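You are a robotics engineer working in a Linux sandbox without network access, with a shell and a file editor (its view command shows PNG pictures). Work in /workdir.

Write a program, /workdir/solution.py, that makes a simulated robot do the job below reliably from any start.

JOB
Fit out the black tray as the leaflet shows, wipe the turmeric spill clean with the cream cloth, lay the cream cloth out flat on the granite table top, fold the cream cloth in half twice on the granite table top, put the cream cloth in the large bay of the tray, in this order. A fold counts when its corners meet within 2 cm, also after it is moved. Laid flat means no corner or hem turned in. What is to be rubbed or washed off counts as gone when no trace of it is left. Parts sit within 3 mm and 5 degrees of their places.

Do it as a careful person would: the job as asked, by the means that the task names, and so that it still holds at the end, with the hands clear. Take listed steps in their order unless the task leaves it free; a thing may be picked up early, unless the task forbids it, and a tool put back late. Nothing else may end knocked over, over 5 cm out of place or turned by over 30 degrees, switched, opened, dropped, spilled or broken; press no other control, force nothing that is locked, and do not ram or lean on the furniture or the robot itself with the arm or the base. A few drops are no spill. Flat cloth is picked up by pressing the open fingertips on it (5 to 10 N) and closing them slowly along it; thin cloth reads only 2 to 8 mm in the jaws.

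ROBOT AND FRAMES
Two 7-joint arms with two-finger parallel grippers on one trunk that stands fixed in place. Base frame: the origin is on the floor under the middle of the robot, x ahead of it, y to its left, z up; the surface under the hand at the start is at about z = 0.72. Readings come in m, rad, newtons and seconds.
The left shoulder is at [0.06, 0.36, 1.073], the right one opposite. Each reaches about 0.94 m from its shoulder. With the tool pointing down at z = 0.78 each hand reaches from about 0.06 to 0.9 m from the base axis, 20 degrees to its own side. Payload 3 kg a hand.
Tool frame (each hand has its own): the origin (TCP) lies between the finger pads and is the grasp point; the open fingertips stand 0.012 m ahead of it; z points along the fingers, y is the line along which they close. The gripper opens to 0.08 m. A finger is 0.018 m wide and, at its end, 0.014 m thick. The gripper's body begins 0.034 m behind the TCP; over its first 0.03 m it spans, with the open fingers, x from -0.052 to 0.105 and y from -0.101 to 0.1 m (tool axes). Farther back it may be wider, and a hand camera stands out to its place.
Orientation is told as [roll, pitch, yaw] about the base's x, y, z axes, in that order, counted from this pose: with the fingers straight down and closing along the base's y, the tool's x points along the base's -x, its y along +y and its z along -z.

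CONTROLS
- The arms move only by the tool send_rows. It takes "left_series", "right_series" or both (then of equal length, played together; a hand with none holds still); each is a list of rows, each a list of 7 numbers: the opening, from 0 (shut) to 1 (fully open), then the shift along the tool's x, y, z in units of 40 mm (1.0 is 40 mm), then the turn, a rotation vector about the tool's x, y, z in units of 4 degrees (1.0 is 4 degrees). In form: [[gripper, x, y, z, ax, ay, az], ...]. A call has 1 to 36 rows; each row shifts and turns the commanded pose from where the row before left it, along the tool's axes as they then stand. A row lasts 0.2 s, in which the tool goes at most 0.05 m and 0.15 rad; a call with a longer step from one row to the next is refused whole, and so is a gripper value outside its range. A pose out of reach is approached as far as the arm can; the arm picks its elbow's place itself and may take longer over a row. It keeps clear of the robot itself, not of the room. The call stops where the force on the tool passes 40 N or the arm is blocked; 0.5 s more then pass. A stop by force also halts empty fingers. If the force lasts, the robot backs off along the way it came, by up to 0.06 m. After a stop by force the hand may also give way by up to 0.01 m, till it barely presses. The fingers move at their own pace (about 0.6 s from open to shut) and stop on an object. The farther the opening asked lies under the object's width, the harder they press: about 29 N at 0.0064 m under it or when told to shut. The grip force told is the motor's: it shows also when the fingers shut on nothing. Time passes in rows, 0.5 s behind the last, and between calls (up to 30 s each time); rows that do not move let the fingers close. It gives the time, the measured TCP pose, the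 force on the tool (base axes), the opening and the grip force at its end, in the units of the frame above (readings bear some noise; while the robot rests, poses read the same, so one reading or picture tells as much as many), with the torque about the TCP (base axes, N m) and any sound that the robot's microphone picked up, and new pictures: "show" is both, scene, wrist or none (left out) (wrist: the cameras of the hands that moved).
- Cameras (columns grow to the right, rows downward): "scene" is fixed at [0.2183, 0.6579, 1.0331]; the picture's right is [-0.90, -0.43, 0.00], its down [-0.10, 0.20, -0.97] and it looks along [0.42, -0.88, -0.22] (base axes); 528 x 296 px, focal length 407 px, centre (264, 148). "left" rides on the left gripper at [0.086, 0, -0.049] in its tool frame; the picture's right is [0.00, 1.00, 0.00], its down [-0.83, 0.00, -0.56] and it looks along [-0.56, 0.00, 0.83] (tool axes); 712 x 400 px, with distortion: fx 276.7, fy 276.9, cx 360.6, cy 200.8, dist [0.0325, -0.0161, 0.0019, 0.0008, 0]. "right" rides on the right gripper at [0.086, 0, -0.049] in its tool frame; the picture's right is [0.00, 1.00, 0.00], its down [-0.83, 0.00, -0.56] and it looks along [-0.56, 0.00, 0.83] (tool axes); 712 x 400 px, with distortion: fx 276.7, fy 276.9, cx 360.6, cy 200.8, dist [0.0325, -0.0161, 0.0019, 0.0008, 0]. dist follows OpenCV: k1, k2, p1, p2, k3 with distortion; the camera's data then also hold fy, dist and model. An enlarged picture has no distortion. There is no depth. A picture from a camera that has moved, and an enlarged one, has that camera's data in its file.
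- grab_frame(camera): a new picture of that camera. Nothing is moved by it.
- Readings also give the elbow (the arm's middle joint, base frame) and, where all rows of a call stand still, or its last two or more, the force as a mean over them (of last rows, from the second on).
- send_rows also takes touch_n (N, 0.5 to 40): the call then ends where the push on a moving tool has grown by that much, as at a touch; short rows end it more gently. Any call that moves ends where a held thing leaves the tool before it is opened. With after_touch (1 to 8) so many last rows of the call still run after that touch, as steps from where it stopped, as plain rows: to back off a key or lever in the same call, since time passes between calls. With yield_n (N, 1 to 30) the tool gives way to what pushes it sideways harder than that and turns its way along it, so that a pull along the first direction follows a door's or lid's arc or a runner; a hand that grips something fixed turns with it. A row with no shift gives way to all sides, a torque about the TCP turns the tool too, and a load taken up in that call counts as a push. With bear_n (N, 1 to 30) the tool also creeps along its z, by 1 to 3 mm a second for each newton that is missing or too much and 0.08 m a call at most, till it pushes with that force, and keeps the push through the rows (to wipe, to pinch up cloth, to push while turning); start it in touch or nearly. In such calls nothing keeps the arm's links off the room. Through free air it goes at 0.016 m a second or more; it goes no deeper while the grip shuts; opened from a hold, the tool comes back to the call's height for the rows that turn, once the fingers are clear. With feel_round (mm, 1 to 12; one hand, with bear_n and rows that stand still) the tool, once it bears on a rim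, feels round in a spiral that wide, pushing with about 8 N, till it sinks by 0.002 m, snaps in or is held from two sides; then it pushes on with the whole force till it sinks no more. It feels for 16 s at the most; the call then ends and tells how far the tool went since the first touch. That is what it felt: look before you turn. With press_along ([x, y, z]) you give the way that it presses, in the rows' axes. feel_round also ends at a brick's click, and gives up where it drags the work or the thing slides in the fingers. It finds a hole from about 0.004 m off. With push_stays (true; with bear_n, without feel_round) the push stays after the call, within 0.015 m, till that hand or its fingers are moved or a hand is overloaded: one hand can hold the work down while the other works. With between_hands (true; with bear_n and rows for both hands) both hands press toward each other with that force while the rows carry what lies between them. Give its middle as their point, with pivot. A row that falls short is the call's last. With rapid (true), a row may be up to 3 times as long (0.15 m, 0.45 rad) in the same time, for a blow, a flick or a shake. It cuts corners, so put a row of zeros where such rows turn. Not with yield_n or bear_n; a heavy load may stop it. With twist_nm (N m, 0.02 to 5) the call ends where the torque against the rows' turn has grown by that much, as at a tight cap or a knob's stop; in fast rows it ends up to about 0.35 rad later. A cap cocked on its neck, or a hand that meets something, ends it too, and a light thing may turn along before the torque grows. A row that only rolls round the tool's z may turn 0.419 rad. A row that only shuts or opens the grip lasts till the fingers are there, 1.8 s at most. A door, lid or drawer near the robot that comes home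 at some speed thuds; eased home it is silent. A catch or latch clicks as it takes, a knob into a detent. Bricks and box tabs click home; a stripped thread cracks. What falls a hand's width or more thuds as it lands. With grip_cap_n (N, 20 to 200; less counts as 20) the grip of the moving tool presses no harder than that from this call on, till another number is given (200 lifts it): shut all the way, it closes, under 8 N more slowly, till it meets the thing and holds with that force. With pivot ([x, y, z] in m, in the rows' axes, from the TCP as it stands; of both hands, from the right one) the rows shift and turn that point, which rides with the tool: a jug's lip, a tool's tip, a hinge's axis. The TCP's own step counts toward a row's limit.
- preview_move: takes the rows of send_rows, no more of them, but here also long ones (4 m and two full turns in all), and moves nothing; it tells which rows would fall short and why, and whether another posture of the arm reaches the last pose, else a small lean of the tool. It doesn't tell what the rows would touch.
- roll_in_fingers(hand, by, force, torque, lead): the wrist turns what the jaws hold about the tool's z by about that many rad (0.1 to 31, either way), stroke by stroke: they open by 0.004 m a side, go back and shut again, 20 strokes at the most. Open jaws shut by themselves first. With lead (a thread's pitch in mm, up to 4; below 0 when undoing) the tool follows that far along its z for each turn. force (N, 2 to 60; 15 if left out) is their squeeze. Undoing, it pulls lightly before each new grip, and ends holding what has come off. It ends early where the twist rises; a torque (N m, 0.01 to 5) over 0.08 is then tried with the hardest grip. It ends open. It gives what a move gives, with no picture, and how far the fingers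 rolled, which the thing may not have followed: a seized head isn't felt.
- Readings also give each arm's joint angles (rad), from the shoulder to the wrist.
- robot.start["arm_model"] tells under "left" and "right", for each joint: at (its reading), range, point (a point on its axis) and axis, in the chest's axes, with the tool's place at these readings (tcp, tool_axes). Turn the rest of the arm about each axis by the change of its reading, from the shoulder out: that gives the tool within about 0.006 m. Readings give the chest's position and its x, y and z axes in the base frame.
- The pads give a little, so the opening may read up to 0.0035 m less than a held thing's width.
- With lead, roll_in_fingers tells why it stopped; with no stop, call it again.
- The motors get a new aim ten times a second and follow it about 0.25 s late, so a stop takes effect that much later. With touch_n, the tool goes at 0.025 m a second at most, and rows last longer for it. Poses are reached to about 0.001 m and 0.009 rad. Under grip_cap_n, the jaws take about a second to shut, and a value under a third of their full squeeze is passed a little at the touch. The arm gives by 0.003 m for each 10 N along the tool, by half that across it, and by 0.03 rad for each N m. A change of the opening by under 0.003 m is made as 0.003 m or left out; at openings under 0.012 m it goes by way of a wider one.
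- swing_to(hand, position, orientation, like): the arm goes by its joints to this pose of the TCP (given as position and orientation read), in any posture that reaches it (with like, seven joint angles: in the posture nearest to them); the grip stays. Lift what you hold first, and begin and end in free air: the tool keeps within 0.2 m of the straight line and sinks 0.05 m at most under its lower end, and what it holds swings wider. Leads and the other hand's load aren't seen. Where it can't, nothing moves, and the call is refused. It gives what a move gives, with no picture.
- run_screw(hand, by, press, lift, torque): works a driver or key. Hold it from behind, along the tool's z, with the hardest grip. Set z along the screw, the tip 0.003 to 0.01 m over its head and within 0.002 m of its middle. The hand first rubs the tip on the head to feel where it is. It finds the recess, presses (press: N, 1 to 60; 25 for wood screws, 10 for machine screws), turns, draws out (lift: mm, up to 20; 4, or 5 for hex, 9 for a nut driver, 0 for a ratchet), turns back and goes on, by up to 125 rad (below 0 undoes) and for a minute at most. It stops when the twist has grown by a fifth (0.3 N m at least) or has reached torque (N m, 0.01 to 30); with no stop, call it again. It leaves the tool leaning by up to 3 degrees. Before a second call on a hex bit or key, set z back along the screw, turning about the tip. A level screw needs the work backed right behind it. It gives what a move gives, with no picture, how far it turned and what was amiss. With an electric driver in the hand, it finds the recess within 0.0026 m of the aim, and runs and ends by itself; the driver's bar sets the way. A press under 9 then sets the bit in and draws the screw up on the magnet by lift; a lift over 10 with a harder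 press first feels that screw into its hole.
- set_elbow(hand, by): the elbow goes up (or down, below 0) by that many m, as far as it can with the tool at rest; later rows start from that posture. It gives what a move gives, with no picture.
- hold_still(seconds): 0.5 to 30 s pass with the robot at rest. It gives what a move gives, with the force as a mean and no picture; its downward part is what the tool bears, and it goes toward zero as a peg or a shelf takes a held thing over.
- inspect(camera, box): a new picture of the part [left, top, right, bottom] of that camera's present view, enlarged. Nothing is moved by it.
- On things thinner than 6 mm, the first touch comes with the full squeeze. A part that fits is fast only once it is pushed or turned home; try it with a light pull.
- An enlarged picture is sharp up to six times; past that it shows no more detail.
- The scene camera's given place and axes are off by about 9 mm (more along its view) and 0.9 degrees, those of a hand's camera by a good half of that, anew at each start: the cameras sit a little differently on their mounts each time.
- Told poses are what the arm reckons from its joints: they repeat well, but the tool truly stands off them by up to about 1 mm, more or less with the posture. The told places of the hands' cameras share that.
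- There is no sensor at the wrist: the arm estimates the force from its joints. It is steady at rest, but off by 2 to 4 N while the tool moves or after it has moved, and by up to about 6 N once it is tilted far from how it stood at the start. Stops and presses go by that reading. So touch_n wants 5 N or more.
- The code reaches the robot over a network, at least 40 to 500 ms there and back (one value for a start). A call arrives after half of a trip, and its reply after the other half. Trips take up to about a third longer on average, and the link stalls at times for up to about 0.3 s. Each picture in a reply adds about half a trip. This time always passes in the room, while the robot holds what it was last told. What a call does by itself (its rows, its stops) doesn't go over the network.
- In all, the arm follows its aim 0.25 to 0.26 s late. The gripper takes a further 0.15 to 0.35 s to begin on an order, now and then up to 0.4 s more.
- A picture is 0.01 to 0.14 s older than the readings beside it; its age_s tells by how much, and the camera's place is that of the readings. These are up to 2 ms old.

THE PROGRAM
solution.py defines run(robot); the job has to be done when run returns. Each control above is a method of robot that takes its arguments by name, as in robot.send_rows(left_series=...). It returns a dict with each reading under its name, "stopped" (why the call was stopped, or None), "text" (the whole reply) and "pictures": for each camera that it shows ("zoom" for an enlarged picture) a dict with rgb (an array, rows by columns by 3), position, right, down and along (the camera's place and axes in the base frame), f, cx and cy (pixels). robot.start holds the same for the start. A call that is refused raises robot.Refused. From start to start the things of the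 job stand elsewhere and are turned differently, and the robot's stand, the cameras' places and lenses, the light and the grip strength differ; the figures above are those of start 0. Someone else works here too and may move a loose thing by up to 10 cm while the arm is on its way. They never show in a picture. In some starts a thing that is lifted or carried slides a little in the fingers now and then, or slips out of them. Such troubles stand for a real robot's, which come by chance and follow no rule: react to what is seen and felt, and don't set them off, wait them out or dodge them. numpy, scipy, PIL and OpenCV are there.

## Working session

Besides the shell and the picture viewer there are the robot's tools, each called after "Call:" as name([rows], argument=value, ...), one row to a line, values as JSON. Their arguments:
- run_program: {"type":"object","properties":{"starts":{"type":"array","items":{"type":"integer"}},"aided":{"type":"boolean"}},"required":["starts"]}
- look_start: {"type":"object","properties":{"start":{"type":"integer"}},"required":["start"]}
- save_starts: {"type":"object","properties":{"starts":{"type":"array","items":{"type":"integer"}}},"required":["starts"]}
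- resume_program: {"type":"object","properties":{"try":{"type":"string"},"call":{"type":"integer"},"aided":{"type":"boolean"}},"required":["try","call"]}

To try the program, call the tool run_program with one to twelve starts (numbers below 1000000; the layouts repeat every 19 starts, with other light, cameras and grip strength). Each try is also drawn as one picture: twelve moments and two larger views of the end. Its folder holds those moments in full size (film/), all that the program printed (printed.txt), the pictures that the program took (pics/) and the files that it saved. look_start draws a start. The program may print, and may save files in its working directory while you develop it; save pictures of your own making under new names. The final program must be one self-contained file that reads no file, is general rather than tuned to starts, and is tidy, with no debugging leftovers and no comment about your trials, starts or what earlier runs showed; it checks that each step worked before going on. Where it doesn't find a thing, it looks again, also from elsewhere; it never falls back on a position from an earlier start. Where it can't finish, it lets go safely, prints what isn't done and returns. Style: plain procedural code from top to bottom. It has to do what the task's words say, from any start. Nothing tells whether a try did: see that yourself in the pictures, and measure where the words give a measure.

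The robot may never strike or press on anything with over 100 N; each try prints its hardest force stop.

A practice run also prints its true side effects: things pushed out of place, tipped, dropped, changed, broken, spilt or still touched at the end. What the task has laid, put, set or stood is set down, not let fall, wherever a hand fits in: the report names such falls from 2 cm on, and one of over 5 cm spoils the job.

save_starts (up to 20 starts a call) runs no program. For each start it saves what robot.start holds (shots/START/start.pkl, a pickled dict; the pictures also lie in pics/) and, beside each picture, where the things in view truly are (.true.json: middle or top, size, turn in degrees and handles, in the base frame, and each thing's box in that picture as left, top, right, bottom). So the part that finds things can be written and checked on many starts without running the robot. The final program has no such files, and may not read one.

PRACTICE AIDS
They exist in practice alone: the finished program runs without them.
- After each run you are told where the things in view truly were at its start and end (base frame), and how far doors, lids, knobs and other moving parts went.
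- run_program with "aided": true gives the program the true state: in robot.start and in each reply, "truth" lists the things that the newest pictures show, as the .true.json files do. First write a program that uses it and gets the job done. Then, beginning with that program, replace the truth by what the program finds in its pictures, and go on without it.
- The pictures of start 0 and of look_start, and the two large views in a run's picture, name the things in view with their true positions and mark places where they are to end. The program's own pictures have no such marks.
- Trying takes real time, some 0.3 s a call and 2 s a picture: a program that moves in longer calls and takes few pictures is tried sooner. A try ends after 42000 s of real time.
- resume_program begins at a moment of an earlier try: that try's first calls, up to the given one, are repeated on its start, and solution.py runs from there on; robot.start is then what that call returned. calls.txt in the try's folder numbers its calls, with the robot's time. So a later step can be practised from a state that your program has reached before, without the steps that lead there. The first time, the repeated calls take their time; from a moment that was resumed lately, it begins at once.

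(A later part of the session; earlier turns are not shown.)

```bash
cd /workdir; cat src/10_base.py src/20_find.py
```

```text
"""Fit out the tray, wipe up the spill, then spread, fold and stow the cloth."""

import contextlib
import itertools
import re

import cv2
import numpy as np
from scipy import ndimage
from scipy.optimize import least_squares
from scipy.spatial.transform import Rotation

HANDS = ("left", "right")
SIDE = {"left": 1.0, "right": -1.0}
OTHER = {"left": "right", "right": "left"}
TABLE = 0.72                # height of the table top
TIP = 0.012                 # fingertips ahead of the TCP
JAW = 0.08                  # full opening
TRAVEL = TABLE + 0.16       # TCP height that clears everything but the leaflet
HOVER = TABLE + 0.075       # TCP height that clears the cloth
UP = np.array([0.0, 0.0, 1.0])

state = {}                  # the robot, its last reading and what has been seen so far


# ---------------------------------------------------------------- geometry

def unit(vector):
    vector = np.asarray(vector, float)
    return vector / max(np.linalg.norm(vector), 1e-9)


def heading(vector):
    return float(np.arctan2(vector[1], vector[0]))


def direction(angle):
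    return np.array([np.cos(angle), np.sin(angle)])


def left_of(vector):
    return np.array([-vector[1], vector[0]])


def wrap(angle, period=2 * np.pi):
    return (angle + period / 2) % period - period / 2


def at(xy, z):
    return np.array([xy[0], xy[1], z], float)


def spin(yaw):
    return Rotation.from_euler("z", yaw).as_matrix()


def tool(yaw=0.0, lean=0.0):
    """Tool axes: fingers down, leant so that the camera rises, then turned by yaw."""
    return spin(yaw) @ Rotation.from_euler("y", lean).as_matrix() @ np.diag([-1.0, 1.0, -1.0])


def tipped(axes, way, angle):
    """Tool axes with the wrist tipped over toward a direction on the table."""
    return Rotation.from_rotvec(angle * at(left_of(way), 0)).as_matrix() @ axes


def tips_at(point, axes):
    """The pose that brings the middle of the fingertips to a point."""
    return point - TIP * axes[:, 2], axes


def tool_yaw(axes):
    return heading(axes[:, 1]) - np.pi / 2


def shoulder(hand):
    return np.array([0.06, 0.36 * SIDE[hand], 1.073])


def wrist_twist(hand, position, yaw):
    """How far the last joint stands from the middle of its range."""
    return wrap(yaw - heading(at(position, 0) - shoulder(hand)) + SIDE[hand] * np.pi / 4)


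def reachable(hand, position, axes):
    to_flange = position - 0.207 * axes[:, 2] - shoulder(hand)
    along = to_flange @ axes[:, 2]
    across = np.linalg.norm(to_flange - along * axes[:, 2])
    stretch = np.hypot(along, across - 0.088)
    return 0.2 < stretch < 0.705 and abs(wrist_twist(hand, position, tool_yaw(axes))) < 2.55


def easy_yaw(hand, position, yaw):
    """Of a yaw and its opposite, the one that is easier on the wrist."""
    return min((yaw, yaw + np.pi), key=lambda y: abs(wrist_twist(hand, position, y)))


# ---------------------------------------------------------------- motion

def pose(hand):
    reading = state["reading"]
    turn = Rotation.from_euler("xyz", reading[hand + "_orientation"]).as_matrix()
    return np.array(reading[hand + "_position"], float), turn @ tool()


def opening(hand):
    return state["reading"][hand + "_grip_width"]


def holds_cloth(hand):
    return 0.001 < opening(hand) < 0.016


def make_rows(hand, track):
    position, axes = pose(hand)
    rows = []
    for point in track:
        if len(point) > 2:
            state["grip"][hand] = point[2]
        shift = axes.T @ (point[0] - position) / 0.04
        turn = np.degrees(Rotation.from_matrix(axes.T @ point[1]).as_rotvec()) / 4
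        grip = float(np.clip(state["grip"][hand] / JAW, 0, 1))
        rows.append([grip] + shift.tolist() + turn.tolist())
        position, axes = point[:2]
    return rows


def play(tracks, **options):
    """Take each hand through its list of (position, axes[, opening]), one pose a row."""
    while all(tracks.values()):
        series = {hand + "_series": make_rows(hand, track[:36]) for hand, track in tracks.items()}
        reading = state["reading"] = state["robot"].send_rows(**series, **options)
        done = 36
        if slip := re.search(r"row (\d+).*held thing left", reading["stopped"] or ""):
            # A pleat that only settles in the jaws stops the call too; then the rest is played.
            state["reading"] = state["robot"].hold_still(seconds=0.5)
            if not all(holds_cloth(hand) for hand in tracks if state["grip"][hand] == 0):
                return False
            done = min(reversed(range(int(slip[1]))), key=lambda row: sum(
                np.linalg.norm(track[row][0] - pose(hand)[0]) for hand, track in tracks.items()))
        elif reading["stopped"] or "out of reach" in reading["text"]:
            return False
        tracks = {hand: track[done:] for hand, track in tracks.items()}
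    return True


def between(hand, start, goal, shares):
    """Poses on the straight way between two poses; the wrist turns within its range."""
    yaws = [tool_yaw(axes) for _, axes in (start, goal)]
    bearings = [heading(position - shoulder(hand)) for position, _ in (start, goal)]
    turn = (wrist_twist(hand, goal[0], yaws[1]) + bearings[1]
            - wrist_twist(hand, start[0], yaws[0]) - bearings[0])
    tilt = Rotation.from_matrix((spin(turn) @ start[1]).T @ goal[1]).as_rotvec()
    poses = [(start[0] + share * (goal[0] - start[0]),
              spin(share * turn) @ start[1] @ Rotation.from_rotvec(share * tilt).as_matrix())
             for share in shares]
    return poses, abs(turn) + np.linalg.norm(tilt)


def follow(paths, speed=0.2, settle=0, **options):
    """Take the hands together through equally many waypoints (position, axes)."""
    tracks = {hand: [pose(hand)] for hand in paths}
    for goals in zip(*paths.values()):
        count = 1
        for hand, goal in zip(paths, goals):
            start = tracks[hand][-1]
            count = max(count, np.linalg.norm(goal[0] - start[0]) / (0.2 * speed),
                        between(hand, start, goal, [])[1] / 0.14)
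        count = int(np.ceil(count))
        for hand, goal in zip(paths, goals):
            shares = np.arange(1, count + 1) / count
            tracks[hand] += between(hand, tracks[hand][-1], goal, shares)[0]
    return play({hand: track[1:] + track[-1:] * settle for hand, track in tracks.items()},
                **options)


def move(hand, position, axes=None, speed=0.2, **options):
    axes = pose(hand)[1] if axes is None else axes
    return follow({hand: [(np.asarray(position, float), axes)]}, speed, **options)


def rise(hand, height, speed=0.2, slack=0.005):
    position = pose(hand)[0]
    if position[2] < height - slack:
        move(hand, at(position, height), speed=speed)


def set_jaws(hands, width, rows=3, **options):
    """Change the opening evenly over some rows, with the hands at rest."""
    tracks = {}
    for hand in hands:
        widths = np.linspace(opening(hand), width, rows + 1)[1:].tolist() + [width] * 2
        tracks[hand] = [(*pose(hand), w) for w in widths]
    return play(tracks, **options)


# ---------------------------------------------------------------- cameras

def make_view(picture, mount, grey):
    """A picture with its corrected camera; colours are scaled so that the granite reads 1."""
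    axes = np.array([picture["right"], picture["down"], picture["along"]], float).T
    matrix = np.array([[picture["f"], 0, picture["cx"]],
                       [0, picture.get("fy", picture["f"]), picture["cy"]], [0, 0, 1.0]])
    return {"rgb": (picture["rgb"] / grey).astype(np.float32),
            "position": np.array(picture["position"], float) + axes @ mount[:3],
            "axes": axes @ Rotation.from_rotvec(mount[3:6]).as_matrix(),
            "matrix": matrix, "dist": np.array(picture.get("dist", np.zeros(5)), float)}


def hand_view(hand, picture):
    view = make_view(picture, state["mount"][hand], state["grey"][hand])
    position, axes = pose(OTHER[hand])
    body = position + box_corners((-0.055, -0.105, -0.2), (0.11, 0.105, -0.03)) @ axes.T
    view["clear"] = ~(finger_shade(view, "left") | finger_shade(view, "right")
                      | silhouette(view, body))
    return view


def look(hand):
    return hand_view(hand, state["robot"].grab_frame(camera=hand)["pictures"][hand])


def project(view, points):
    local = (np.asarray(points) - view["position"]) @ view["axes"]
    depth = np.maximum(local[..., 2], 1e-3)
    x, y = local[..., 0] / depth, local[..., 1] / depth
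    square = np.minimum(x * x + y * y, 3.0)
    k1, k2, p1, p2 = view["dist"][:4]
    radial = 1 + k1 * square + k2 * square ** 2
    u, v = np.clip(x, -2, 2), np.clip(y, -2, 2)
    x = x * radial + 2 * p1 * u * v + p2 * (square + 2 * u * u)
    y = y * radial + p1 * (square + 2 * v * v) + 2 * p2 * u * v
    matrix = view["matrix"]
    return np.stack([x * matrix[0, 0] + matrix[0, 2], y * matrix[1, 1] + matrix[1, 2]], -1)


def cast(view, pixels, z):
    """Where the rays through some pixels meet the level z."""
    pixels = np.asarray(pixels, float).reshape(-1, 1, 2)
    flat = cv2.undistortPoints(pixels, view["matrix"], view["dist"]).reshape(-1, 2)
    rays = np.c_[flat, np.ones(len(flat))] @ view["axes"].T
    reach = (z - view["position"][2]) / np.minimum(rays[:, 2], -1e-3)
    return view["position"] + rays * reach[:, None]


def make_grid(centre, half, step):
    """A map of part of the table: rows run along x, columns along y."""
    half = np.ones(2) * half
    return {"origin": np.asarray(centre[:2], float) - half, "step": step,
            "shape": tuple(np.round(2 * half / step).astype(int) + 1)}


def to_world(grid, cells):
    return grid["origin"] + np.asarray(cells, float) * grid["step"]


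def to_cells(grid, points):
    return (np.asarray(points, float)[..., :2] - grid["origin"]) / grid["step"]


def grid_points(grid):
    return to_world(grid, np.moveaxis(np.indices(grid["shape"]), 0, -1))


def sample(view, points):
    """The colours at an array of world points, and which of these points are in sight."""
    pixels = project(view, points).astype(np.float32)
    clear = view.get("clear", np.ones(view["rgb"].shape[:2], bool)).astype(np.float32)
    seen = cv2.remap(clear, pixels, None, cv2.INTER_LINEAR) > 0.99
    return cv2.remap(view["rgb"], pixels, None, cv2.INTER_LINEAR), seen


def top_view(view, grid, z=TABLE):
    return sample(view, np.dstack([grid_points(grid), np.full(grid["shape"], z)]))


def box_corners(low, high):
    return np.array([[x, y, z] for x in (low[0], high[0]) for y in (low[1], high[1])
                     for z in (low[2], high[2])])


def silhouette(view, corners):
    """The pixels covered by the convex body with these corners."""
    mask = np.zeros(view["rgb"].shape[:2], np.uint8)
    edges = np.linspace(corners[:, None], corners[None], 12).reshape(-1, 3)
    ahead = edges[(edges - view["position"]) @ view["axes"][:, 2] > 0.02]
    if len(ahead):
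        pixels = np.clip(project(view, ahead), -20000, 20000).astype(np.int32)
        cv2.fillConvexPoly(mask, cv2.convexHull(pixels), 1)
    return mask > 0


def finger_shade(view, hand):
    """The pixels that a hand's own fingers cover."""
    position, axes = pose(hand)
    inner = opening(hand) / 2
    finger = np.vstack([box_corners((-0.011, inner - 0.001, -0.012), (0.011, inner + 0.017, 0.013)),
                        box_corners((-0.012, inner, -0.032), (0.012, inner + 0.028, -0.022))])
    return np.logical_or(*[silhouette(view, position + (finger * [1, side, 1]) @ axes.T)
                           for side in (1, -1)])


def blobs(mask, least=1):
    """The connected patches of a mask with at least so many pixels, largest first."""
    labels, _ = ndimage.label(mask, np.ones((3, 3)))
    sizes = np.bincount(labels.ravel())[1:]
    return [labels == i + 1 for i in np.argsort(-sizes)[:12] if sizes[i] >= least]


def morph(mask, operation, radius):
    disc = cv2.getStructuringElement(cv2.MORPH_ELLIPSE, (2 * radius + 1, 2 * radius + 1))
    return cv2.morphologyEx(mask.astype(np.uint8), operation, disc) > 0


def blur(image, sigma):
    return cv2.GaussianBlur(image.astype(np.float32), (0, 0), sigma)


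def match_speckle(views, grid):
    """Pixel pairs that show the same speck of granite in two views."""
    maps = []
    for view in views:
        rgb, seen = top_view(view, grid)
        grey = rgb.mean(2) / np.median(rgb[seen])
        maps.append((blur(grey, 1) - blur(grey, 5), seen))
    half, slack = 18, 24
    reach = half + slack
    pairs = []
    for row in range(reach, grid["shape"][0] - reach, 24):
        for column in range(reach, grid["shape"][1] - reach, 24):
            patch = np.s_[row - half:row + half + 1, column - half:column + half + 1]
            around = np.s_[row - reach:row + reach + 1, column - reach:column + reach + 1]
            if not all(seen[patch].all() for _, seen in maps) or maps[0][0][patch].std() > 0.09:
                continue
            score = cv2.matchTemplate(maps[1][0][around], maps[0][0][patch], cv2.TM_CCOEFF_NORMED)
            i, j = np.unravel_index(score.argmax(), score.shape)
            if score[i, j] < 0.5 or min(i, j) == 0 or max(i, j) == 2 * slack:
                continue
            fine = [0.5 * (a - c) / (a - 2 * b + c - 1e-9)
                    for a, b, c in (score[i - 1:i + 2, j], score[i, j - 1:j + 2])]
            cells = [(row, column), (row + i - slack + fine[0], column + j - slack + fine[1])]
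            pairs.append([project(view, at(to_world(grid, cell), TABLE))
                          for view, cell in zip(views, cells)])
    return np.array(pairs).reshape(-1, 2, 2)


def fit_mount(pictures, centre):
    """The shift and turn of a camera on its mount, and the granite's colour in it."""
    grid = make_grid(centre, 0.3, 0.001)
    views = [make_view(picture, np.zeros(6), 1.0) for picture in pictures]
    matches = {(a, b): match_speckle((views[a], views[b]), grid)
               for b in range(len(views)) for a in range(b)}
    matches = {key: pairs for key, pairs in matches.items() if len(pairs)}
    if sum(len(pairs) for pairs in matches.values()) < 40:
        raise RuntimeError("the hand cameras show too little of the table to be calibrated")
    # Unknown are the mount, the table's height and the arm's own small error in each view.
    spread = np.array([0.005] * 3 + [0.007] * 3 + [0.001]
                      + ([0.0005] * 3 + [0.0015] * 3) * len(pictures))

    def misfit(guess):
        trial = [make_view({**picture, "rgb": np.zeros(3)}, guess[:6] + error, 1.0)
                 for picture, error in zip(pictures, guess[7:].reshape(-1, 6))]
        z = TABLE + guess[6]
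        gaps = [(cast(trial[a], pairs[:, 0], z) - cast(trial[b], pairs[:, 1], z))[:, :2].ravel()
                for (a, b), pairs in matches.items()]
        return np.r_[weights * np.concatenate(gaps) / 0.0007, guess / spread], np.concatenate(gaps)

    guess, weights = np.zeros(len(spread)), 0.05
    for tolerance in (0.004, 0.002, 0.001, 0.0005, 0.0005):
< truncated lines 370-442 >
..._view(view, grid)
        _, saturation, value = hsv_of(rgb)
        white = morph(seen & (value > 1.4) & (saturation < 0.125), cv2.MORPH_CLOSE, 1)
        for patch in blobs(white, 600):
            edge |= patch & (np.cumsum(patch, 0) == 1) & np.roll(seen, 2, 0)
    edge = to_world(grid, np.argwhere(edge.T)[:, ::-1])
    lines = [np.polyfit((a[1], b[1]), (a[0], b[0]), 1)
             for a in edge[::10] for b in edge[::10] if b[1] - a[1] > 0.1]
    edge = max((edge[abs(np.polyval(line, edge[:, 1]) - edge[:, 0]) < 0.004] for line in lines),
               key=len, default=edge[:0])
    edge = max((edge[abs(edge[:, 1] - y) < LEAFLET_HALF + 0.01] for y in edge[:, 1]),
               key=len, default=edge)
    if len(edge) < 100 or np.ptp(edge[:, 1]) < 1.7 * LEAFLET_HALF:
        return None
    slope, offset = np.polyfit(edge[:, 1], edge[:, 0], 1)
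    middle = (edge[0, 1] + edge[-1, 1]) / 2
    return frame_on_table((slope * middle + offset - 0.003, middle), -np.arctan(slope))


def leaflet_shade(view, margin=0.0):
    corners = [(x, side * (LEAFLET_HALF + margin), z) for side in (1, -1) for x, z in
               ((-margin, 0), (LEAFLET_DEPTH + margin, 0),
                (LEAFLET_SLOPE * LEAFLET_HEIGHT - margin, LEAFLET_HEIGHT + margin))]
    return silhouette(view, placed(state["leaflet"], corners))


def leaflet_gap(points):
    """How far each point lies outside the leaflet and its stand."""
    x, y, z = np.moveaxis(within(state["leaflet"], points), -1, 0)
    front = (LEAFLET_SLOPE * z - x) / np.hypot(1, LEAFLET_SLOPE)
    return np.max([front, abs(y) - LEAFLET_HALF - 0.005, z - LEAFLET_HEIGHT], axis=0)


def box_gap(frame, size, points):
    """How far each point lies outside a box that stands on a frame."""
    half = np.array(size) / 2
    return (abs(within(frame, points) - half * UP) - half).max(-1)


def wall_gap(points):
    """How far each point lies from the table top and from the tray's rim and partition."""
    x, y, z = within(state["tray"], points).T
    outside = np.maximum(abs(x) - TRAY_RIM[0], abs(y) - TRAY_RIM[1])
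    sideways = np.minimum(abs(outside), np.maximum(abs(x - PARTITION), outside)) - 0.004
    return np.minimum(np.maximum(sideways, z - 0.0215), z)


def seat_of(name):
    return placed(state["tray"], PARTS[name]["seat"]), state["tray"][1] @ spin(np.pi / 2)


def level_under(position):
    """The height of what a part would stand on at some place: the rack, the tray or the table."""
    point = at(position, TABLE + 0.01)
    if state["tray"] is None or box_gap(state["tray"], TRAY_SIZE, point) > 0:
        return TABLE
    on_rack = "rack" in state["seated"] and box_gap(seat_of("rack"), PARTS["rack"]["size"], point) < 0
    return seat_of("scourer" if on_rack else "rack")[0][2]


def brightness(view, points):
    rgb, seen = sample(view, np.asarray(points)[None])
    return np.where(seen[0], rgb[0].mean(1), np.nan)


def find_tray(view):
    """The tray's frame, roughly, from its dark outline and the ring or rack in its small bay."""
    grid = make_grid((0.62, -0.15), (0.38, 0.65), 0.002)
    rgb, seen = top_view(view, grid, TABLE + 0.018)
    _, saturation, value = hsv_of(rgb)
    dark = (value < 0.62) & (saturation < 0.3)
    mask = dark | (saturation > 0.3) if state["seated"] else dark
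    mask = ndimage.binary_fill_holes(morph(mask & seen, cv2.MORPH_CLOSE, 2))
    for patch in blobs(morph(mask, cv2.MORPH_OPEN, 12), 10000):
        centre, sides, angle = cv2.minAreaRect(np.argwhere(patch).astype(np.float32))
        misfit = np.abs(np.sort(sides)[::-1] * grid["step"] - TRAY_SIZE[:2]).max()
        if misfit > 0.045 or dark[patch & ~morph(patch, cv2.MORPH_ERODE, 3)].mean() < 0.55:
            continue
        yaw = np.radians(angle + (90 if sides[0] < sides[1] else 0))
        frames = [frame_on_table(to_world(grid, centre), yaw + turn) for turn in (0, np.pi)]
        if state["seated"]:
            to_rack = (np.argwhere(coloured(rgb, "rack") & patch) - centre).sum(0)
            return max(frames, key=lambda frame: frame[1][:2, 0] @ to_rack)
        disc = RING + np.vstack([circle(radius) for radius in np.arange(0.01, 0.034, 0.002)])
        ridges = {**view, "rgb": cv2.morphologyEx(view["rgb"], cv2.MORPH_TOPHAT, np.ones((7, 7)))}
        return max(frames, key=lambda frame: np.nansum(brightness(ridges, placed(frame, disc)) ** 2))
    return None


def refine_tray(view, tray):
    """The tray's frame from a close view of its pins and ring."""
    grid = make_grid(placed(tray, PINS[1]), 0.15, 0.0005)
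    rgb, seen = top_view(view, grid, TABLE + PINS[0, 2])
    grey = np.log(np.clip(rgb.mean(2), 0.25, 1.0))
    radii = np.hypot(*(np.indices((151, 151)) - 75)) * grid["step"]

    def contrast(light, dark):
        kernel = light / light.sum() - dark / dark.sum()
        return np.where(seen, cv2.filter2D(grey, -1, kernel.astype(np.float32)), -1)

    def peak(score, near, radius):
        close = np.linalg.norm(grid_points(grid) - near[:2], axis=2) < radius
        best = score[close].max()
        top = blobs(close & (score > 0.9 * best)) if best > 0.15 else []
        return to_world(grid, np.argwhere(top[0]).mean(0)) if top else None

    ring_score = contrast(abs(radii - RING_RADIUS + 0.001) < 0.001,
                          abs(radii - RING_RADIUS - 0.001) < 0.001)
    pin_score = contrast(radii < 0.0035, abs(radii - 0.0055) < 0.0015)
    ring = peak(ring_score, placed(tray, RING), 0.025)
    if ring is None:
        return None
    shift = at(ring - placed(tray, RING)[:2], 0)
    pins = [peak(pin_score, placed(tray, pin) + shift, 0.012) for pin in PINS]
    if any(pin is None for pin in pins):
        return None
    found = np.array(pins + [cast(view, project(view, at(ring, TABLE + PINS[0, 2])),
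                                  TABLE + RING[2])[0, :2]])
    model = np.vstack([PINS, RING])
    yaw = heading(found[0] - found[2]) - np.pi / 2
    origins = found - (model @ spin(yaw).T)[:, :2]
    log("tray", origins, np.degrees(yaw))
    if np.abs(origins - origins.mean(0)).max() > 0.002:
        return None
    return frame_on_table(origins.mean(0), yaw)


def tray_by_rack(view, tray):
    """The tray's frame from the rack, once that hides the pins."""
    seat = placed(tray, PARTS["rack"]["seat"])
    rack = find_part(view, "rack", seat[2])
    return rack and (at(tray[0] + 0.7 * (rack[0] - seat), TABLE), tray[1])


def rim_gaps(view, tray, slack):
    """How far the dark edge lies outside the tray's rim at points round it, and how each
    of these gaps changes as the tray is shifted and turned."""
    offsets = np.arange(-slack, slack, 0.0004)
    rates, gaps = [], []
    for along, out, side in ((0, 1, 1), (0, 1, -1), (1, 0, 1), (1, 0, -1)):
        normal = side * np.eye(3)[out]
        if within(tray, view["position"]) @ normal > TRAY_RIM[out]:
            continue
        rim = np.tile((normal + UP) * TRAY_RIM, (60, 1))
        rim[:, along] = np.linspace(-1, 1, 60) * (TRAY_RIM[along] - 0.025)
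        rgb, seen = sample(view, placed(tray, rim[:, None] + offsets[:, None] * normal))
        grey = np.log(np.clip(ndimage.gaussian_filter(rgb.max(2), (0.8, 1.5)), 0.25, 0.9))
        rising = np.gradient(grey, axis=1)
        edges = ((rising == ndimage.maximum_filter1d(rising, 13)) & (rising > 0.04)
                 & (ndimage.minimum_filter1d(grey, 17) < np.log(0.42))
                 & ndimage.minimum_filter1d(seen, 9, mode="constant"))
        for point, edge in zip(rim, edges):
            if edge.any():
                rates.append([normal[0], normal[1], left_of(point) @ normal[:2]])
                gaps.append(offsets[edge][-1])
    return np.reshape(rates, (-1, 3)), np.array(gaps)


def fit_rim(view, tray):
    """The tray's frame from a view above it; None if its rim is not near the given frame."""
    for slack in (0.022, 0.007):
        rates, gaps = rim_gaps(view, tray, slack)
        if len(gaps) < 20:
            return None
        change = np.zeros(3)
        for scale in (0.005, 0.002, 0.0007):
            change = least_squares(lambda c: rates @ c - gaps, change, loss="cauchy", f_scale=scale).x
        tray = placed(tray, at(change, 0)), tray[1] @ spin(change[2])
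    agree = abs(rates @ change - gaps) < 0.0015
    log("rim", tray[0], round(np.degrees(heading(tray[1][:, 0])), 2), abs(rates[agree, :2]).sum(0), len(gaps))
    return tray if agree.mean() > 0.6 and abs(rates[agree, :2]).sum(0).min() >= 8 else None


def tray_in_place(view):
    """Whether a view from above the tray shows its rim about where it was."""
    rates, gaps = rim_gaps(view, state["tray"], 0.008)
    log("in place", abs(rates[:, :2]).sum(0))
    return abs(rates[:, :2]).sum(0).min() >= 6


def part_model(name, view, frame):
    """Points whose outline is that of the part's coloured patch."""
    if name == "rack":
        return standing_box(PARTS[name]["size"])
    if name == "scourer":
        round_off = 0.004
        core = standing_box(np.array(PARTS[name]["size"]) - 2 * round_off) + round_off * UP
        ball = [unit(step - 1) for step in np.indices((3, 3, 3)).reshape(3, -1).T]
        return (core[:, None] + round_off * np.array(ball)).reshape(-1, 3)
    # The soap lies a little under the tub's rim, which hides its near side.
    radius, rim, soap = 0.023, PARTS[name]["size"][2], 0.040
    eye = within(frame, view["position"])
    visible = [rim * UP]
    for level, other in ((rim, soap), (soap, rim)):
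        points = circle(radius, level, 72)
        crossing = eye + (points - eye) * (other - eye[2]) / (level - eye[2])
        visible.append(points[np.linalg.norm(crossing[:, :2], axis=1) <= radius])
    return np.vstack(visible)


def fit_outline(view, patch, model, frame, freedom):
    """Shift and turn a frame, by about `freedom` at most, till its model covers the patch."""
    ways = circle(1.0, count=72)[:, :2]
    pixels = np.argwhere(patch & ~morph(patch, cv2.MORPH_ERODE, 1) | patch & border(patch))[:, ::-1]
    spans = pixels @ ways.T
    outermost = pixels[spans.argmax(0)]
    hidden = morph(~view["clear"] | border(patch), cv2.MORPH_DILATE, 3)
    cut = hidden[outermost[:, 1], outermost[:, 0]]
    top = model[:, 2].max() * UP
    spread = np.r_[freedom, 0.5]

    def moved(change):
        axes = frame[1] @ Rotation.from_rotvec(change[3:6]).as_matrix()
        return placed(frame, top + change[:3]) - axes @ top, axes

    def misfit(change):
        gap = (project(view, placed(moved(change), model)) @ ways.T).max(0) + change[6] - spans.max(0)
        return np.r_[np.where(cut, np.minimum(gap, 0), gap), change / spread]

    fit = least_squares(misfit, np.zeros(7), x_scale=spread, loss="soft_l1",
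                        bounds=(-4 * spread, 4 * spread))
    result = moved(fit.x)
    metres_per_pixel = np.linalg.norm(result[0] - view["position"]) / view["matrix"][0, 0]
    return result, float(np.sqrt(np.mean(fit.fun[:72] ** 2)) * metres_per_pixel), cut.mean()


def border(image):
    return np.pad(np.zeros(np.array(image.shape[:2]) - 2, bool), 1, constant_values=True)


def patches_of(view, mask):
    mask = morph(mask & view["clear"], cv2.MORPH_CLOSE, 2)
    return blobs(morph(mask, cv2.MORPH_OPEN, 1), 120)


def part_guesses(view, mask, name, level):
    """The patches of a mask that are not on the leaflet, each with a rough frame for the part."""
    for patch in patches_of(view, mask):
        points = cast(view, np.argwhere(patch)[:, ::-1], level + PARTS[name]["size"][2])[:, :2]
        centre, sides, angle = cv2.minAreaRect(points.astype(np.float32))
        if leaflet_shade(view)[patch].all() and within(state["leaflet"], at(centre, 0))[0] > -0.02:
            continue
        yaw = 0 if name == "tub" else np.radians(angle + (90 if sides[0] < sides[1] else 0))
        if 0.5 < max(sides) / PARTS[name]["size"][0] < 2.3:
            yield patch, (at(centre, level), spin(yaw))


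def find_part(view, name, level=TABLE, least=0.004):
    """The frame under a part that stands upright on about the given level."""
    best, freedom = None, (0.03, 0.03, 1e-5, 1e-4, 1e-4, 1e-4 if name == "tub" else 0.3)
    for patch, frame in part_guesses(view, coloured(view["rgb"], name), name, level):
        frame, error, cut = fit_outline(view, patch, part_model(name, view, frame), frame, freedom)
        log("  part", name, frame[0], round(np.degrees(heading(frame[1][:, 0])), 1), round(error * 1000, 2), round(cut, 2))
        if error < least and cut < 0.35:
            best, least = frame, error
    return best


def soap_misfit(view, patch, frame):
    """The share of the tub's patch where soap shows but should not, or the other way round."""
    mouth = placed(frame, circle(0.023, PARTS["tub"]["size"][2], 12))
    facing = (view["position"] - mouth[0]) @ frame[1][:, 2] > 0
    return np.mean((coloured(view["rgb"], "tub") != (silhouette(view, mouth) & facing))[patch])


def white_guesses(view):
    """Like part_guesses, for the tub's whole body: it shows soap and has a sharp outline."""
    _, saturation, value = hsv_of(view["rgb"])
    soap = coloured(view["rgb"], "tub")
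    for level in (0.85, 1.2, 1.7):
        mask = morph(soap | (value > level) & (saturation < 0.4), cv2.MORPH_CLOSE, 2)
        for patch, guess in part_guesses(view, morph(mask, cv2.MORPH_OPEN, 3), "tub", TABLE + 0.01):
            inner, outer = (patch ^ morph(patch, way, 4) for way in (cv2.MORPH_ERODE, cv2.MORPH_DILATE))
            if soap[patch].mean() > 0.02 and value[inner].mean() > 1.4 * value[outer].mean():
                yield patch, guess


def find_fallen(view, name):
    """The frame of a part that has fallen and leans on something, or of the tub on its side."""
    if name == "tub":
        guesses, slants = white_guesses(view), (0.5, np.pi / 2)
        model = np.vstack([circle(0.0225), circle(0.026, PARTS[name]["size"][2])])
    else:
        guesses, slants = part_guesses(view, coloured(view["rgb"], name), name, TABLE + 0.01), (0.4,)
        model = part_model(name, view, None)
    best, least, middle = None, 0.002, model.mean(0)
    for patch, guess in guesses:
        for slant, yaw in itertools.product(slants, np.arange(4) * np.pi / 2):
            axes = guess[1] @ Rotation.from_euler("yz", (slant, yaw)).as_matrix()
            centre, freedom = placed(guess, middle), [0.02] * 3 + [0.25] * 3
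            if slant > 1:
                centre[2], freedom = level_under(centre) + 0.026, (1e-5, 0.02, 0.02, 0.4, 1e-4, 1e-4)
            frame = centre - axes @ middle, axes
            for _ in range(2):
                frame, error, cut = fit_outline(view, patch, model, frame, freedom)
            error += 0.006 * soap_misfit(view, patch, frame) if name == "tub" else 0
            rests = -0.02 < placed(frame, model)[:, 2].min() - TABLE < 0.05
            if error < least and cut < 0.35 and rests and (slant > 1 or frame[1][2, 2] > 0.35):
                best, least = frame, error
    log("  fallen", name, best and (placed(best, middle), best[1][:, 2]), round(least * 1000, 2))
    return best
```

```bash
cd /workdir; sed -n 365,380p src/10_base.py; sed -n 1,70p src/20_find.py
```

```text
                for (a, b), pairs in matches.items()]
        return np.r_[weights * np.concatenate(gaps) / 0.0007, guess / spread], np.concatenate(gaps)

    guess, weights = np.zeros(len(spread)), 0.05
    for tolerance in (0.004, 0.002, 0.001, 0.0005, 0.0005):
        guess = least_squares(lambda g: misfit(g)[0], guess, x_scale=spread, max_nfev=4).x
        weights = 1 / (1 + (misfit(guess)[1] / tolerance) ** 2)
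    guess[:3] -= guess[6] * views[0]["axes"][2]
    rgb, seen = top_view(views[0], make_grid((0.55, 0.0), (0.15, 0.45), 0.003))
    colours = rgb[seen]
    level = colours.sum(1) / np.median(colours.sum(1))
    return guess[:6], np.median(colours[abs(level - 1) < 0.25], axis=0)


# ---------------------------------------------------------------- finding rigid things

# For each part: its size, how deep the fingertips take it, its seat in the tray's frame, and
# how far off the seat it may look. The pins centre the rack and the ring centres the tub.
# The tray's frame lies on the table under its middle, with x pointing to the small bay.
PARTS = {
    "rack": {"size": (0.110, 0.052, 0.028), "depth": 0.008,
             "seat": (0.115, 0.037, 0.004), "play": 0.0035},
    "tub": {"size": (0.052, 0.052, 0.044), "depth": 0.015,
            "seat": (0.115, -0.063, 0.004), "play": 0.0035},
    "scourer": {"size": (0.095, 0.050, 0.020), "depth": 0.014,
                "seat": (0.115, 0.037, 0.032), "play": 0.0022},
}
TRAY_SIZE = np.array([0.32, 0.21, 0.026])
TRAY_RIM = np.array([0.1587, 0.104, 0.023])
LARGE_BAY, BAY_SIZE = np.array([-0.0425, 0.0, 0.004]), np.array([0.229, 0.202])
PARTITION = 0.0735
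PINS = np.array([[0.115, 0.077, 0.015], [0.115, -0.003, 0.015]])
RING, RING_RADIUS = np.array([0.115, -0.063, 0.014]), 0.0308
LEAFLET_HALF, LEAFLET_SLOPE, LEAFLET_DEPTH, LEAFLET_HEIGHT = 0.21, 0.5, 0.195, 0.265

# Hue range in degrees, least saturation, least brightness.
COLOURS = {"rack": (40, 56, 0.45, 0.25), "tub": (66, 100, 0.38, 0.6),
           "scourer": (104, 150, 0.28, 0.12), "red": (335, 368, 0.45, 0.25)}


def hsv_of(rgb):
    return np.moveaxis(cv2.cvtColor(blur(rgb, 0.8), cv2.COLOR_RGB2HSV), 2, 0)


def coloured(rgb, name):
    hue, saturation, value = hsv_of(rgb)
    low, high, least_saturation, least_value = COLOURS[name]
    return ((hue - low) % 360 < high - low) & (saturation > least_saturation) & (value > least_value)


def frame_on_table(xy, yaw):
    return at(xy, TABLE), spin(yaw)


def placed(frame, points):
    return frame[0] + np.asarray(points) @ frame[1].T


def within(frame, points):
    return (np.asarray(points) - frame[0]) @ frame[1]


def circle(radius, z=0.0, count=48):
    angles = np.arange(count) * 2 * np.pi / count
    return np.c_[radius * np.cos(angles), radius * np.sin(angles), np.full(count, z)]


def standing_box(size, margin=0.0):
    half = np.array(size[:2]) / 2 + margin
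    return box_corners((-half[0], -half[1], 0), (half[0], half[1], size[2] + margin))


def find_leaflet(views):
    """The frame at the middle of the leaflet's front edge, with x pointing into it."""
    grid = make_grid((0.87, 0.0), (0.15, 0.6), 0.002)
    edge = np.zeros(grid["shape"], bool)
    for view in views:
        rgb, seen = top_view(view, grid)
        _, saturation, value = hsv_of(rgb)
        white = morph(seen & (value > 1.4) & (saturation < 0.125), cv2.MORPH_CLOSE, 1)
        for patch in blobs(white, 600):
            edge |= patch & (np.cumsum(patch, 0) == 1) & np.roll(seen, 2, 0)
```

```bash
cd /workdir; cat src/30_parts.py
```

```text
# ---------------------------------------------------------------- looking round

def rest_pose(hand):
    return np.array([0.38, 0.02 + 0.46 * SIDE[hand], TABLE + 0.27]), tool()


def park(*hands):
    away = [hand for hand in hands if np.linalg.norm(pose(hand)[0] - rest_pose(hand)[0]) > 0.02]
    for hand in away:
        rise(hand, TRAVEL)
    if away:
        follow({hand: [rest_pose(hand)] for hand in away})


def unwind():
    """Swing an arm whose shoulder or forearm has wound itself up back into its first posture."""
    robot = state["robot"]
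    for hand in HANDS:
        joints = state["reading"][hand + "_joint angles"]
        if abs(joints[2]) > 1.7 or abs(joints[4]) > 2.4:
            park(hand)
            with contextlib.suppress(robot.Refused):
                state["reading"] = robot.swing_to(
                    hand=hand, position=rest_pose(hand)[0].tolist(), orientation=[0.0, 0.0, 0.0],
                    like=robot.start[hand + "_joint angles"])


def travel(goals):
    """Lift the hands off the cloth, take some of them to new poses and park the other."""
    low = {hand: [(at(pose(hand)[0], HOVER), pose(hand)[1])]
           for hand in HANDS if pose(hand)[0][2] < HOVER - 0.01}
    if low:
        follow(low, speed=0.12)
    goals = {hand: goals.get(hand, rest_pose(hand)) for hand in HANDS}
    return follow({hand: [goal] for hand, goal in goals.items()}, speed=0.24, settle=1)


def look_from(hand, position, axes):
    """Bring a hand's camera somewhere, keeping high on the way, and take a picture."""
    rise(hand, min(position[2], TRAVEL))
    move(hand, position, axes, settle=1)
    return look(hand)


def survey(spot=None):
    """Views of a spot and then of the whole table, taken for as long as more are asked for."""
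    stations = [("right", 0.46, -0.2, 0.32, 0, -0.15), ("left", 0.46, 0.2, 0.32, 0, -0.15),
                ("right", 0.5, -0.05, 0.32, 0, 0.4), ("right", 0.6, -0.35, 0.32, 0, 0.2),
                ("left", 0.55, 0.3, 0.32, 0, 0.4)]
    if spot is not None:
        hand, x = "left" if spot[1] > 0 else "right", min(spot[0], state["leaflet"][0][0] - 0.06)
        stations[:0] = [(hand, x, spot[1], 0.13, -SIDE[hand] * yaw, 0.2)
                        for yaw in (1.6, 2.8, 0, -1.3)]
    for hand, x, y, height, yaw, lean in stations:
        park(OTHER[hand])
        yield look_from(hand, (x, y, TABLE + height), tool(yaw, lean))


def calibrate():
    """Learn how each hand camera sits from views of the granite, and find the leaflet."""
    stations = (((0.60, 0.20, 0.28), 0.0, 0.45), ((0.58, 0.36, 0.18), 1.5, 0.0),
                ((0.42, 0.19, 0.18), 2.7, 0.0), ((0.36, 0.36, 0.18), 0.5, 0.0),
                ((0.46, 0.20, 0.32), 0.0, -0.15))
    pictures = {hand: [] for hand in HANDS}
    for (x, y, height), inward, lean in stations:
        follow({hand: [(np.array([x, y * SIDE[hand], TABLE + height]),
                        tool(-inward * SIDE[hand], lean))] for hand in HANDS},
               settle=2, show="wrist")
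        for hand in HANDS:
            pictures[hand].insert(0, state["reading"]["pictures"][hand])
    views = []
    for hand in HANDS:
        state["mount"][hand], state["grey"][hand] = fit_mount(pictures[hand], (0.5, 0.22 * SIDE[hand]))
        log("mount", state["mount"][hand], state["grey"][hand])
        views.append(hand_view(hand, pictures[hand][0]))
    more = survey()
    while (leaflet := find_leaflet(views)) is None:
        views.append(next(more, None))
        if views[-1] is None:
            raise RuntimeError("the leaflet was not found")
    state["leaflet"] = leaflet
    log("leaflet", leaflet[0])
    for view in views:
        note_things(view)
    note_cloth(views)


def spot_part(view, name):
    """The frame of a loose part, on whatever it stands."""
    fallen = name in state["fallen"]
    for level in TABLE + np.array([PARTS["scourer"]["seat"][2], LARGE_BAY[2], 0]):
        frame = find_part(view, name, level, 0.0011 if fallen else 0.004)
        if frame and level_under(frame[0]) > level - 0.001:
            return frame
    return find_fallen(view, name) if fallen else None


def note_things(view):
    """Remember where a view shows the parts that are still loose, and an unknown tray."""
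    state["tray"] = state["tray"] or find_tray(view)
    for name in set(PARTS) - state["seated"]:
        state["parts"][name] = spot_part(view, name) or state["parts"].get(name)


def locate_tray(close=True):
    """Measure the tray, from close above its small bay or from high above all of it, after a
    search if it is not there, till two measures agree. Gives the view."""
    lookout, lean, play = ((0.135, 0.005, 0.12), 0.0, 0.002) if close else ((0, 0, 0.24), 0.3, 0.005)
    views = survey()
    for _ in range(12):
        tray = state["tray"]
        if tray is None:
            if (view := next(views, None)) is None:
                break
            note_things(view)
            continue
        park("left")
        over = placed(tray, lookout)
        view = look_from("right", over, tool(easy_yaw("right", over, heading(tray[1][:, 0])), lean))
        rim = state["tray"] = fit_rim(view, tray)
        finer = (refine_tray(view, rim), tray_by_rack(view, rim)) if close and rim else ()
        for frame in (*finer, tray):
            if frame and rim and abs(placed(frame, PINS) - placed(rim, PINS)).max() < play:
                state["tray"] = frame
                return view
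    raise RuntimeError("the tray was not found")


def locate_part(name):
    """Where a part was last seen; it is searched for if that is not known."""
    views = survey(state["fallen"].get(name))
    while state["parts"].get(name) is None:
        view = next(views, None)
        if view is None:
            raise RuntimeError(f"the {name} was not found")
        note_things(view)
    return state["parts"][name]


# ---------------------------------------------------------------- fitting out the tray

RELAY_AREA = make_grid((0.5, 0.0), (0.22, 0.25), 0.004)


def hand_outline(width):
    """Points on the outside of a hand with its jaws so far apart, in tool axes."""
    fingers = [(x, side * (width / 2 + y), z) for x in (-0.009, 0, 0.009) for side in (1, -1)
               for y, z in ((0, TIP), (0.007, TIP), (0.014, TIP), (0.016, -0.01), (0.027, -0.028))]
    body = [(x, y, -0.035) for x in (-0.03, 0.03) for y in np.linspace(-0.101, 0.101, 9)]
    camera = [(0.105, y, -0.035) for y in (-0.025, 0.025)]
    return np.array(fingers + body + camera)


def like_turns(name, frame):
    """The axes of a frame, turned in all ways that leave the part looking the same."""
    step = np.pi / 12 if name == "tub" else np.pi
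    return [frame[1] @ spin(turn) for turn in np.arange(0, 2 * np.pi, step)]


def is_aslant(frame):
    return frame[1][2, 2] < 0.999


def gap_round(name, points):
    """How far each point lies from all that stands round a part."""
    return np.min([leaflet_gap(points), wall_gap(points)]
                  + [box_gap(frame, PARTS[other]["size"], points)
                     for other, frame in state["parts"].items() if other != name and frame], axis=0)


def plan_grasp(name, frame):
    """The plainest grasp that is in reach and clear of the part's neighbours, if there is one."""
    size, depth = PARTS[name]["size"], PARTS[name]["depth"]
    slants = np.array([(0.25, 0), (0.5, 0), (0, 0.15), (0, min(0.3, 10 * size[2]))]
                      + ([(0.95, 0), (1.2, 0)] if frame[1][2, 2] < 0.75 else []))
    best, least = None, np.inf
    for (lean, roll), hand, turned in itertools.product([(0, 0), *slants, *-slants], HANDS,
                                                        like_turns(name, frame)):
        axes = turned @ tool(0, lean) @ Rotation.from_euler("x", roll).as_matrix()
        direct = hand == "right" and lean == roll == 0
        sunk = depth if direct else min(0.014 + 0.02 * abs(roll), size[2] - 0.045 * abs(roll))
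        position = placed(frame, (size[2] + TIP - sunk - 0.014 * (abs(lean) > 0.5)) * UP)
        way_up = unit(UP - turned[2, 1] * turned[:, 1])
        if axes[2, 2] > -0.75 or not all(reachable(hand, position + lift, axes)
                                         for lift in (0, 0.07 * way_up, -0.06 * axes[:, 2])):
            continue
        gap = np.inf
        for width in (size[1] + 0.008, size[1] + 0.018):
            gap = min(gap, gap_round(name, placed((position, axes), hand_outline(width))).min())
            cost = (2 * (not direct) + 2 * abs(lean) + 8 * abs(roll) - 10 * width - 5 * way_up[2]
                    + 0.2 * abs(wrist_twist(hand, position, tool_yaw(axes)))
                    + 2000 * max(0, 0.004 - gap))
            if gap > 0.0015 and cost < least:
                least, best = cost, {"hand": hand, "position": position, "axes": axes, "lean": lean,
                                     "way_up": way_up, "width": width, "direct": direct}
    return best


def draw_clear(name, frame):
    """Press the fingertips on a part that is hemmed in, and draw it a little toward the open."""
    half = np.array(PARTS[name]["size"]) / 2
    top = placed(frame, half * UP) + (half[2] + TIP) * UP
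    area = grid_points(make_grid((0, 0), half[:2] + 0.025, 0.004)).reshape(-1, 2)
    area = placed((at(top, TABLE + 0.015), spin(heading(frame[1][:, 0]))), np.insert(area, 2, 0, axis=1))
    step = min(circle(0.04, count=16), key=lambda way: np.mean(gap_round(name, area + way) < 0)
               + 0.1 * np.linalg.norm((top + way)[:2] - (0.55, -0.15)))
    hand = "right" if reachable("right", top, tool()) else "left"
    log("draw clear", name, top, step)
    park(OTHER[hand])
    state["grip"][hand] = 0.0
    rise(hand, TRAVEL)
    follow({hand: [(at(top, TRAVEL), tool()), (top + 0.025 * UP, tool())]}, settle=1)
    move(hand, top + 0.002 * UP, speed=0.025, touch_n=6)
    play({hand: [pose(hand)] * 6}, bear_n=5)
    move(hand, pose(hand)[0] + step, speed=0.04, bear_n=5)
    move(hand, pose(hand)[0] + 0.03 * UP, speed=0.06)
    state["grip"][hand], state["parts"][name] = JAW, None


def pick_part(name):
    """Take hold of a part. Gives the grasp, or None where the part was not as expected."""
    frame, bare = locate_part(name), None
    for _ in range(4):
        grasp = plan_grasp(name, frame)
        if grasp is None:
            draw_clear(name, frame)
            return None
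        hand = grasp["hand"]
        if bare is None and not grasp["direct"]:
            bare = map_bare_granite()
        log("grasp", name, hand, grasp["direct"], grasp["position"], np.array([grasp[k] for k in ("width", "lean")]), grasp["axes"][:, 2], round(tool_yaw(grasp["axes"]), 2))
        park(OTHER[hand])
        state["grip"][hand] = JAW
        over = grasp["position"] - 0.06 * grasp["axes"][:, 2]
        if np.linalg.norm(pose(hand)[0] - over) > 0.05:
            rise(hand, TRAVEL)
            move(hand, at(over, TRAVEL), grasp["axes"])
        view = look_from(hand, over, grasp["axes"])
        state["parts"][name] = None
        note_things(view)
        before = frame
        if name != "tub" or not is_aslant(before):      # a tipped tub is judged better from above
            frame = state["parts"][name]
        if frame is None:
            return None
        turn = max((turned @ before[1].T for turned in like_turns(name, frame)), key=np.trace)
        if np.linalg.norm(frame[0] - before[0]) < 0.012 and Rotation.from_matrix(turn).magnitude() < 0.15:
            break
    else:
        return None
    position, axes = frame[0] + turn @ (grasp["position"] - before[0]), turn @ grasp["axes"]
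    state["grip"][hand] = grasp["width"]
    move(hand, position + 0.028 * turn @ grasp["way_up"], axes, speed=0.06, settle=1)
    move(hand, position, axes, speed=0.03, touch_n=10)
    landed = pose(hand)[0][2] < position[2] + 0.004
    if landed:
        set_jaws([hand], 0.0, rows=1, grip_cap_n=25)
        state["reading"] = state["robot"].hold_still(seconds=0.5)
    state["parts"][name] = None
    if not (landed and holds_part(hand, name)):
        let_go(hand, grasp["width"])
        state["grip"][hand] = JAW
        return None
    state["fallen"].pop(name, None)
    # A tub that lay on its side is turned up only so far that it drops onto its base when let go.
    (position, axes), lean = pose(hand), np.clip(grasp["lean"], -0.5, 0.6)
    foot = tool(0, grasp["lean"]) @ (within((position, axes), frame[0]) * [1, 0, 1])
    if is_aslant(frame):
        follow({hand: [(position + 0.015 * grasp["way_up"], axes),
                       (position + 0.035 * UP, tool(tool_yaw(axes), lean))]}, speed=0.06)
    return {**grasp, "bare": bare, "held": (foot @ tool(0, lean), tool(0, lean).T)}


def holds_part(hand, name):
    return -0.014 < opening(hand) - PARTS[name]["size"][1] < 0.0017


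def let_go(hand, width=JAW):
    set_jaws([hand], width, rows=1)
    move(hand, pose(hand)[0] + 0.03 * UP, speed=0.06)


def set_down(hand):
    """Lower what a hand holds till it touches, wherever that is, and release it."""
    position, axes = pose(hand)
    move(hand, at(position, TABLE + TIP + 0.01), tool(tool_yaw(axes)), speed=0.025, touch_n=7)
    let_go(hand, opening(hand) + 0.02)


def measure_hold(hand, name, held, view):
    """How a part sits in the fingers now, as a frame in tool axes; None if it is not there."""
    hand_frame = pose(hand)
    frame = placed(hand_frame, held[0]), hand_frame[1] @ held[1]
    near = silhouette(view, placed(frame, standing_box(PARTS[name]["size"])))
    patches = [patch for patch in patches_of(view, coloured(view["rgb"], name)) if near[patch].mean() > 0.5]
    if not patches or not holds_part(hand, name):
        return None
    # Of the tub only the soap shows, which tells its depth in the fingers and little else.
    freedom = ((2e-4, 2e-4, 0.004, 1e-3, 1e-3, 1e-4) if name == "tub"
               else (0.006, 0.0005, 0.004, 0.005, 0.08, 0.01))
    for _ in range(2):
        frame, error, cut = fit_outline(view, np.any(patches, axis=0), part_model(name, view, frame),
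                                        frame, freedom)
    now = within(hand_frame, frame[0]), hand_frame[1].T @ frame[1]
    log("hold", name, held[0], now[0], Rotation.from_matrix(held[1].T @ now[1]).as_rotvec(), error, cut)
    return now if error < 0.0015 else held


def hand_pose_for(frame, held):
    """The pose of the hand that brings a held part to a frame."""
    axes = frame[1] @ held[1].T
    return frame[0] - axes @ held[0], axes


def carry(hand, name, held, goal):
    """Carry a part low over the table and round the leaflet, to just above a frame."""
    position, axes = pose(hand)
    start = placed((position, axes), held[0])
    lane = min(start[0], goal[0][0], state["leaflet"][0][0] - 0.11, state["tray"][0][0] + 0.01)
    route = np.array([start, (lane, start[1], 0), (lane, goal[0][1], 0), goal[0]])
    height = TABLE + 0.044
    tub = state["parts"].get("tub")
    if name != "tub":
        way = np.concatenate([np.linspace(a, b, 20) for a, b in zip(route, route[1:])])
        if tub is None or np.linalg.norm((way - tub[0])[:, :2], axis=1).min() < 0.095:
            height = TABLE + 0.06
    turns = [axes @ held[1]] * 2 + [goal[1]] * 2
    poses = [hand_pose_for((at(point, height), turn), held) for point, turn in zip(route, turns)]
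    move(hand, *poses[0], speed=0.08)
    return holds_part(hand, name) and follow({hand: poses[1:]}, speed=0.15, settle=1)


def lower_part(hand, held, goal, clearance):
    """Lower a held part onto a frame till it touches; gives the height at which it stands."""
    position, axes = hand_pose_for(goal, held)
    for _ in range(2):
        move(hand, position + clearance * UP, axes, speed=0.08, settle=2)
    move(hand, position - 0.002 * UP, axes, speed=0.01, touch_n=7)
    return pose(hand)[0][2] - position[2]


def free_spot(bare):
    """A frame on bare granite where both hands reach well."""
    points = np.dstack([grid_points(RELAY_AREA), np.full(RELAY_AREA["shape"], TABLE)])
    for name, frame in state["parts"].items():
        if frame is not None:
            bare = bare & (box_gap(frame, PARTS[name]["size"], points) > 0.005)
    space = ndimage.distance_transform_edt(np.pad(bare, 1))[1:-1, 1:-1] * RELAY_AREA["step"]
    cost = np.linalg.norm(points[..., :2] - (0.55, 0.0), axis=2) + 10 * np.maximum(0, 0.085 - space)
    return frame_on_table(points.reshape(-1, 3)[cost.argmin()], 0.0)


def map_bare_granite():
    park("left")
    rgb, seen = top_view(look_from("right", (0.36, 0.0, TABLE + 0.32), tool(0, 0.1)), RELAY_AREA)
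    _, saturation, value = hsv_of(rgb)
    return seen & ~morph((saturation > 0.1) | (value < 0.6), cv2.MORPH_OPEN, 1)


def part_is_seated(name, view, slack=0.0):
    seat = seat_of(name)
    frame = find_part(view, name, seat[0][2])
    if frame is None:
        return False
    turn = 0 if name == "tub" else wrap(heading(frame[1][:, 0]) - heading(seat[1][:, 0]), np.pi)
    log("seated", name, frame[0] - seat[0], np.degrees(turn))
    return (np.linalg.norm(frame[0] - seat[0]) < PARTS[name]["play"] + slack
            and abs(turn) < np.radians(3.5) + 10 * slack)


def seat_part(name, held):
    """Bring the part in the right hand to its seat and let go of it there."""
    tray_checked = False
    for _ in range(3):
        seat = seat_of(name)
        if abs(wrist_twist("right", seat[0], heading(seat[1][:, 0]))) > np.pi / 2:
            seat = seat[0], seat[1] @ spin(np.pi)
        arrived = carry("right", name, held, seat)
        view = look("right")
        held = measure_hold("right", name, held, view)
        if held is None:
            let_go("right")
            return False
        if arrived and (tray_checked or tray_in_place(view)):
            break
        if arrived:
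            locate_tray()
            tray_checked = True
    else:
        set_down("right")
        return False
    standing = lower_part("right", held, seat, 0.006 if name == "scourer" else 0.016)
    log("standing", standing)
    if standing > 0.004 and name != "scourer":
        standing -= pose("right")[0][2]
        play({"right": [pose("right")] * 4}, bear_n=15, feel_round=4)
        standing += pose("right")[0][2]
    # The fingers have no room to open between the walls of the small bay.
    rise("right", TABLE + TRAY_SIZE[2] + TIP + 0.003, speed=0.02, slack=0.001)
    let_go("right", PARTS[name]["size"][1] + 0.008)
    state["grip"]["right"] = JAW
    view = look_from("right", placed(seat, (PARTS[name]["size"][2] + 0.07) * UP),
                     tool(tool_yaw(pose("right")[1])))
    locate_tray(close=name != "scourer")    # from close by, the scourer hides the rim
    return standing < 0.005 and part_is_seated(name, view)


def relay_part(name, grasp):
    """Set a part down where the right hand can take it squarely."""
    hand, spot = grasp["hand"], free_spot(grasp["bare"])
    arrived = carry(hand, name, grasp["held"], spot)
    if arrived:
        lower_part(hand, grasp["held"], spot, 0.012)
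        state["parts"][name] = spot
    let_go(hand)
    return arrived


def fit_part(name):
    for _ in range(8):
        unwind()
        grasp = pick_part(name)
        if grasp and grasp["direct"] and seat_part(name, grasp["held"]):
            state["seated"].add(name)
            state["parts"][name] = seat_of(name)
            return
        if grasp is None or grasp["direct"] or not relay_part(name, grasp):
            state["fallen"][name] = min((pose(hand)[0] for hand in HANDS), key=lambda point: point[2])
    raise RuntimeError(f"the {name} would not sit in its place")


def fit_out_tray():
    locate_tray()
    for name in PARTS:
        fit_part(name)
```

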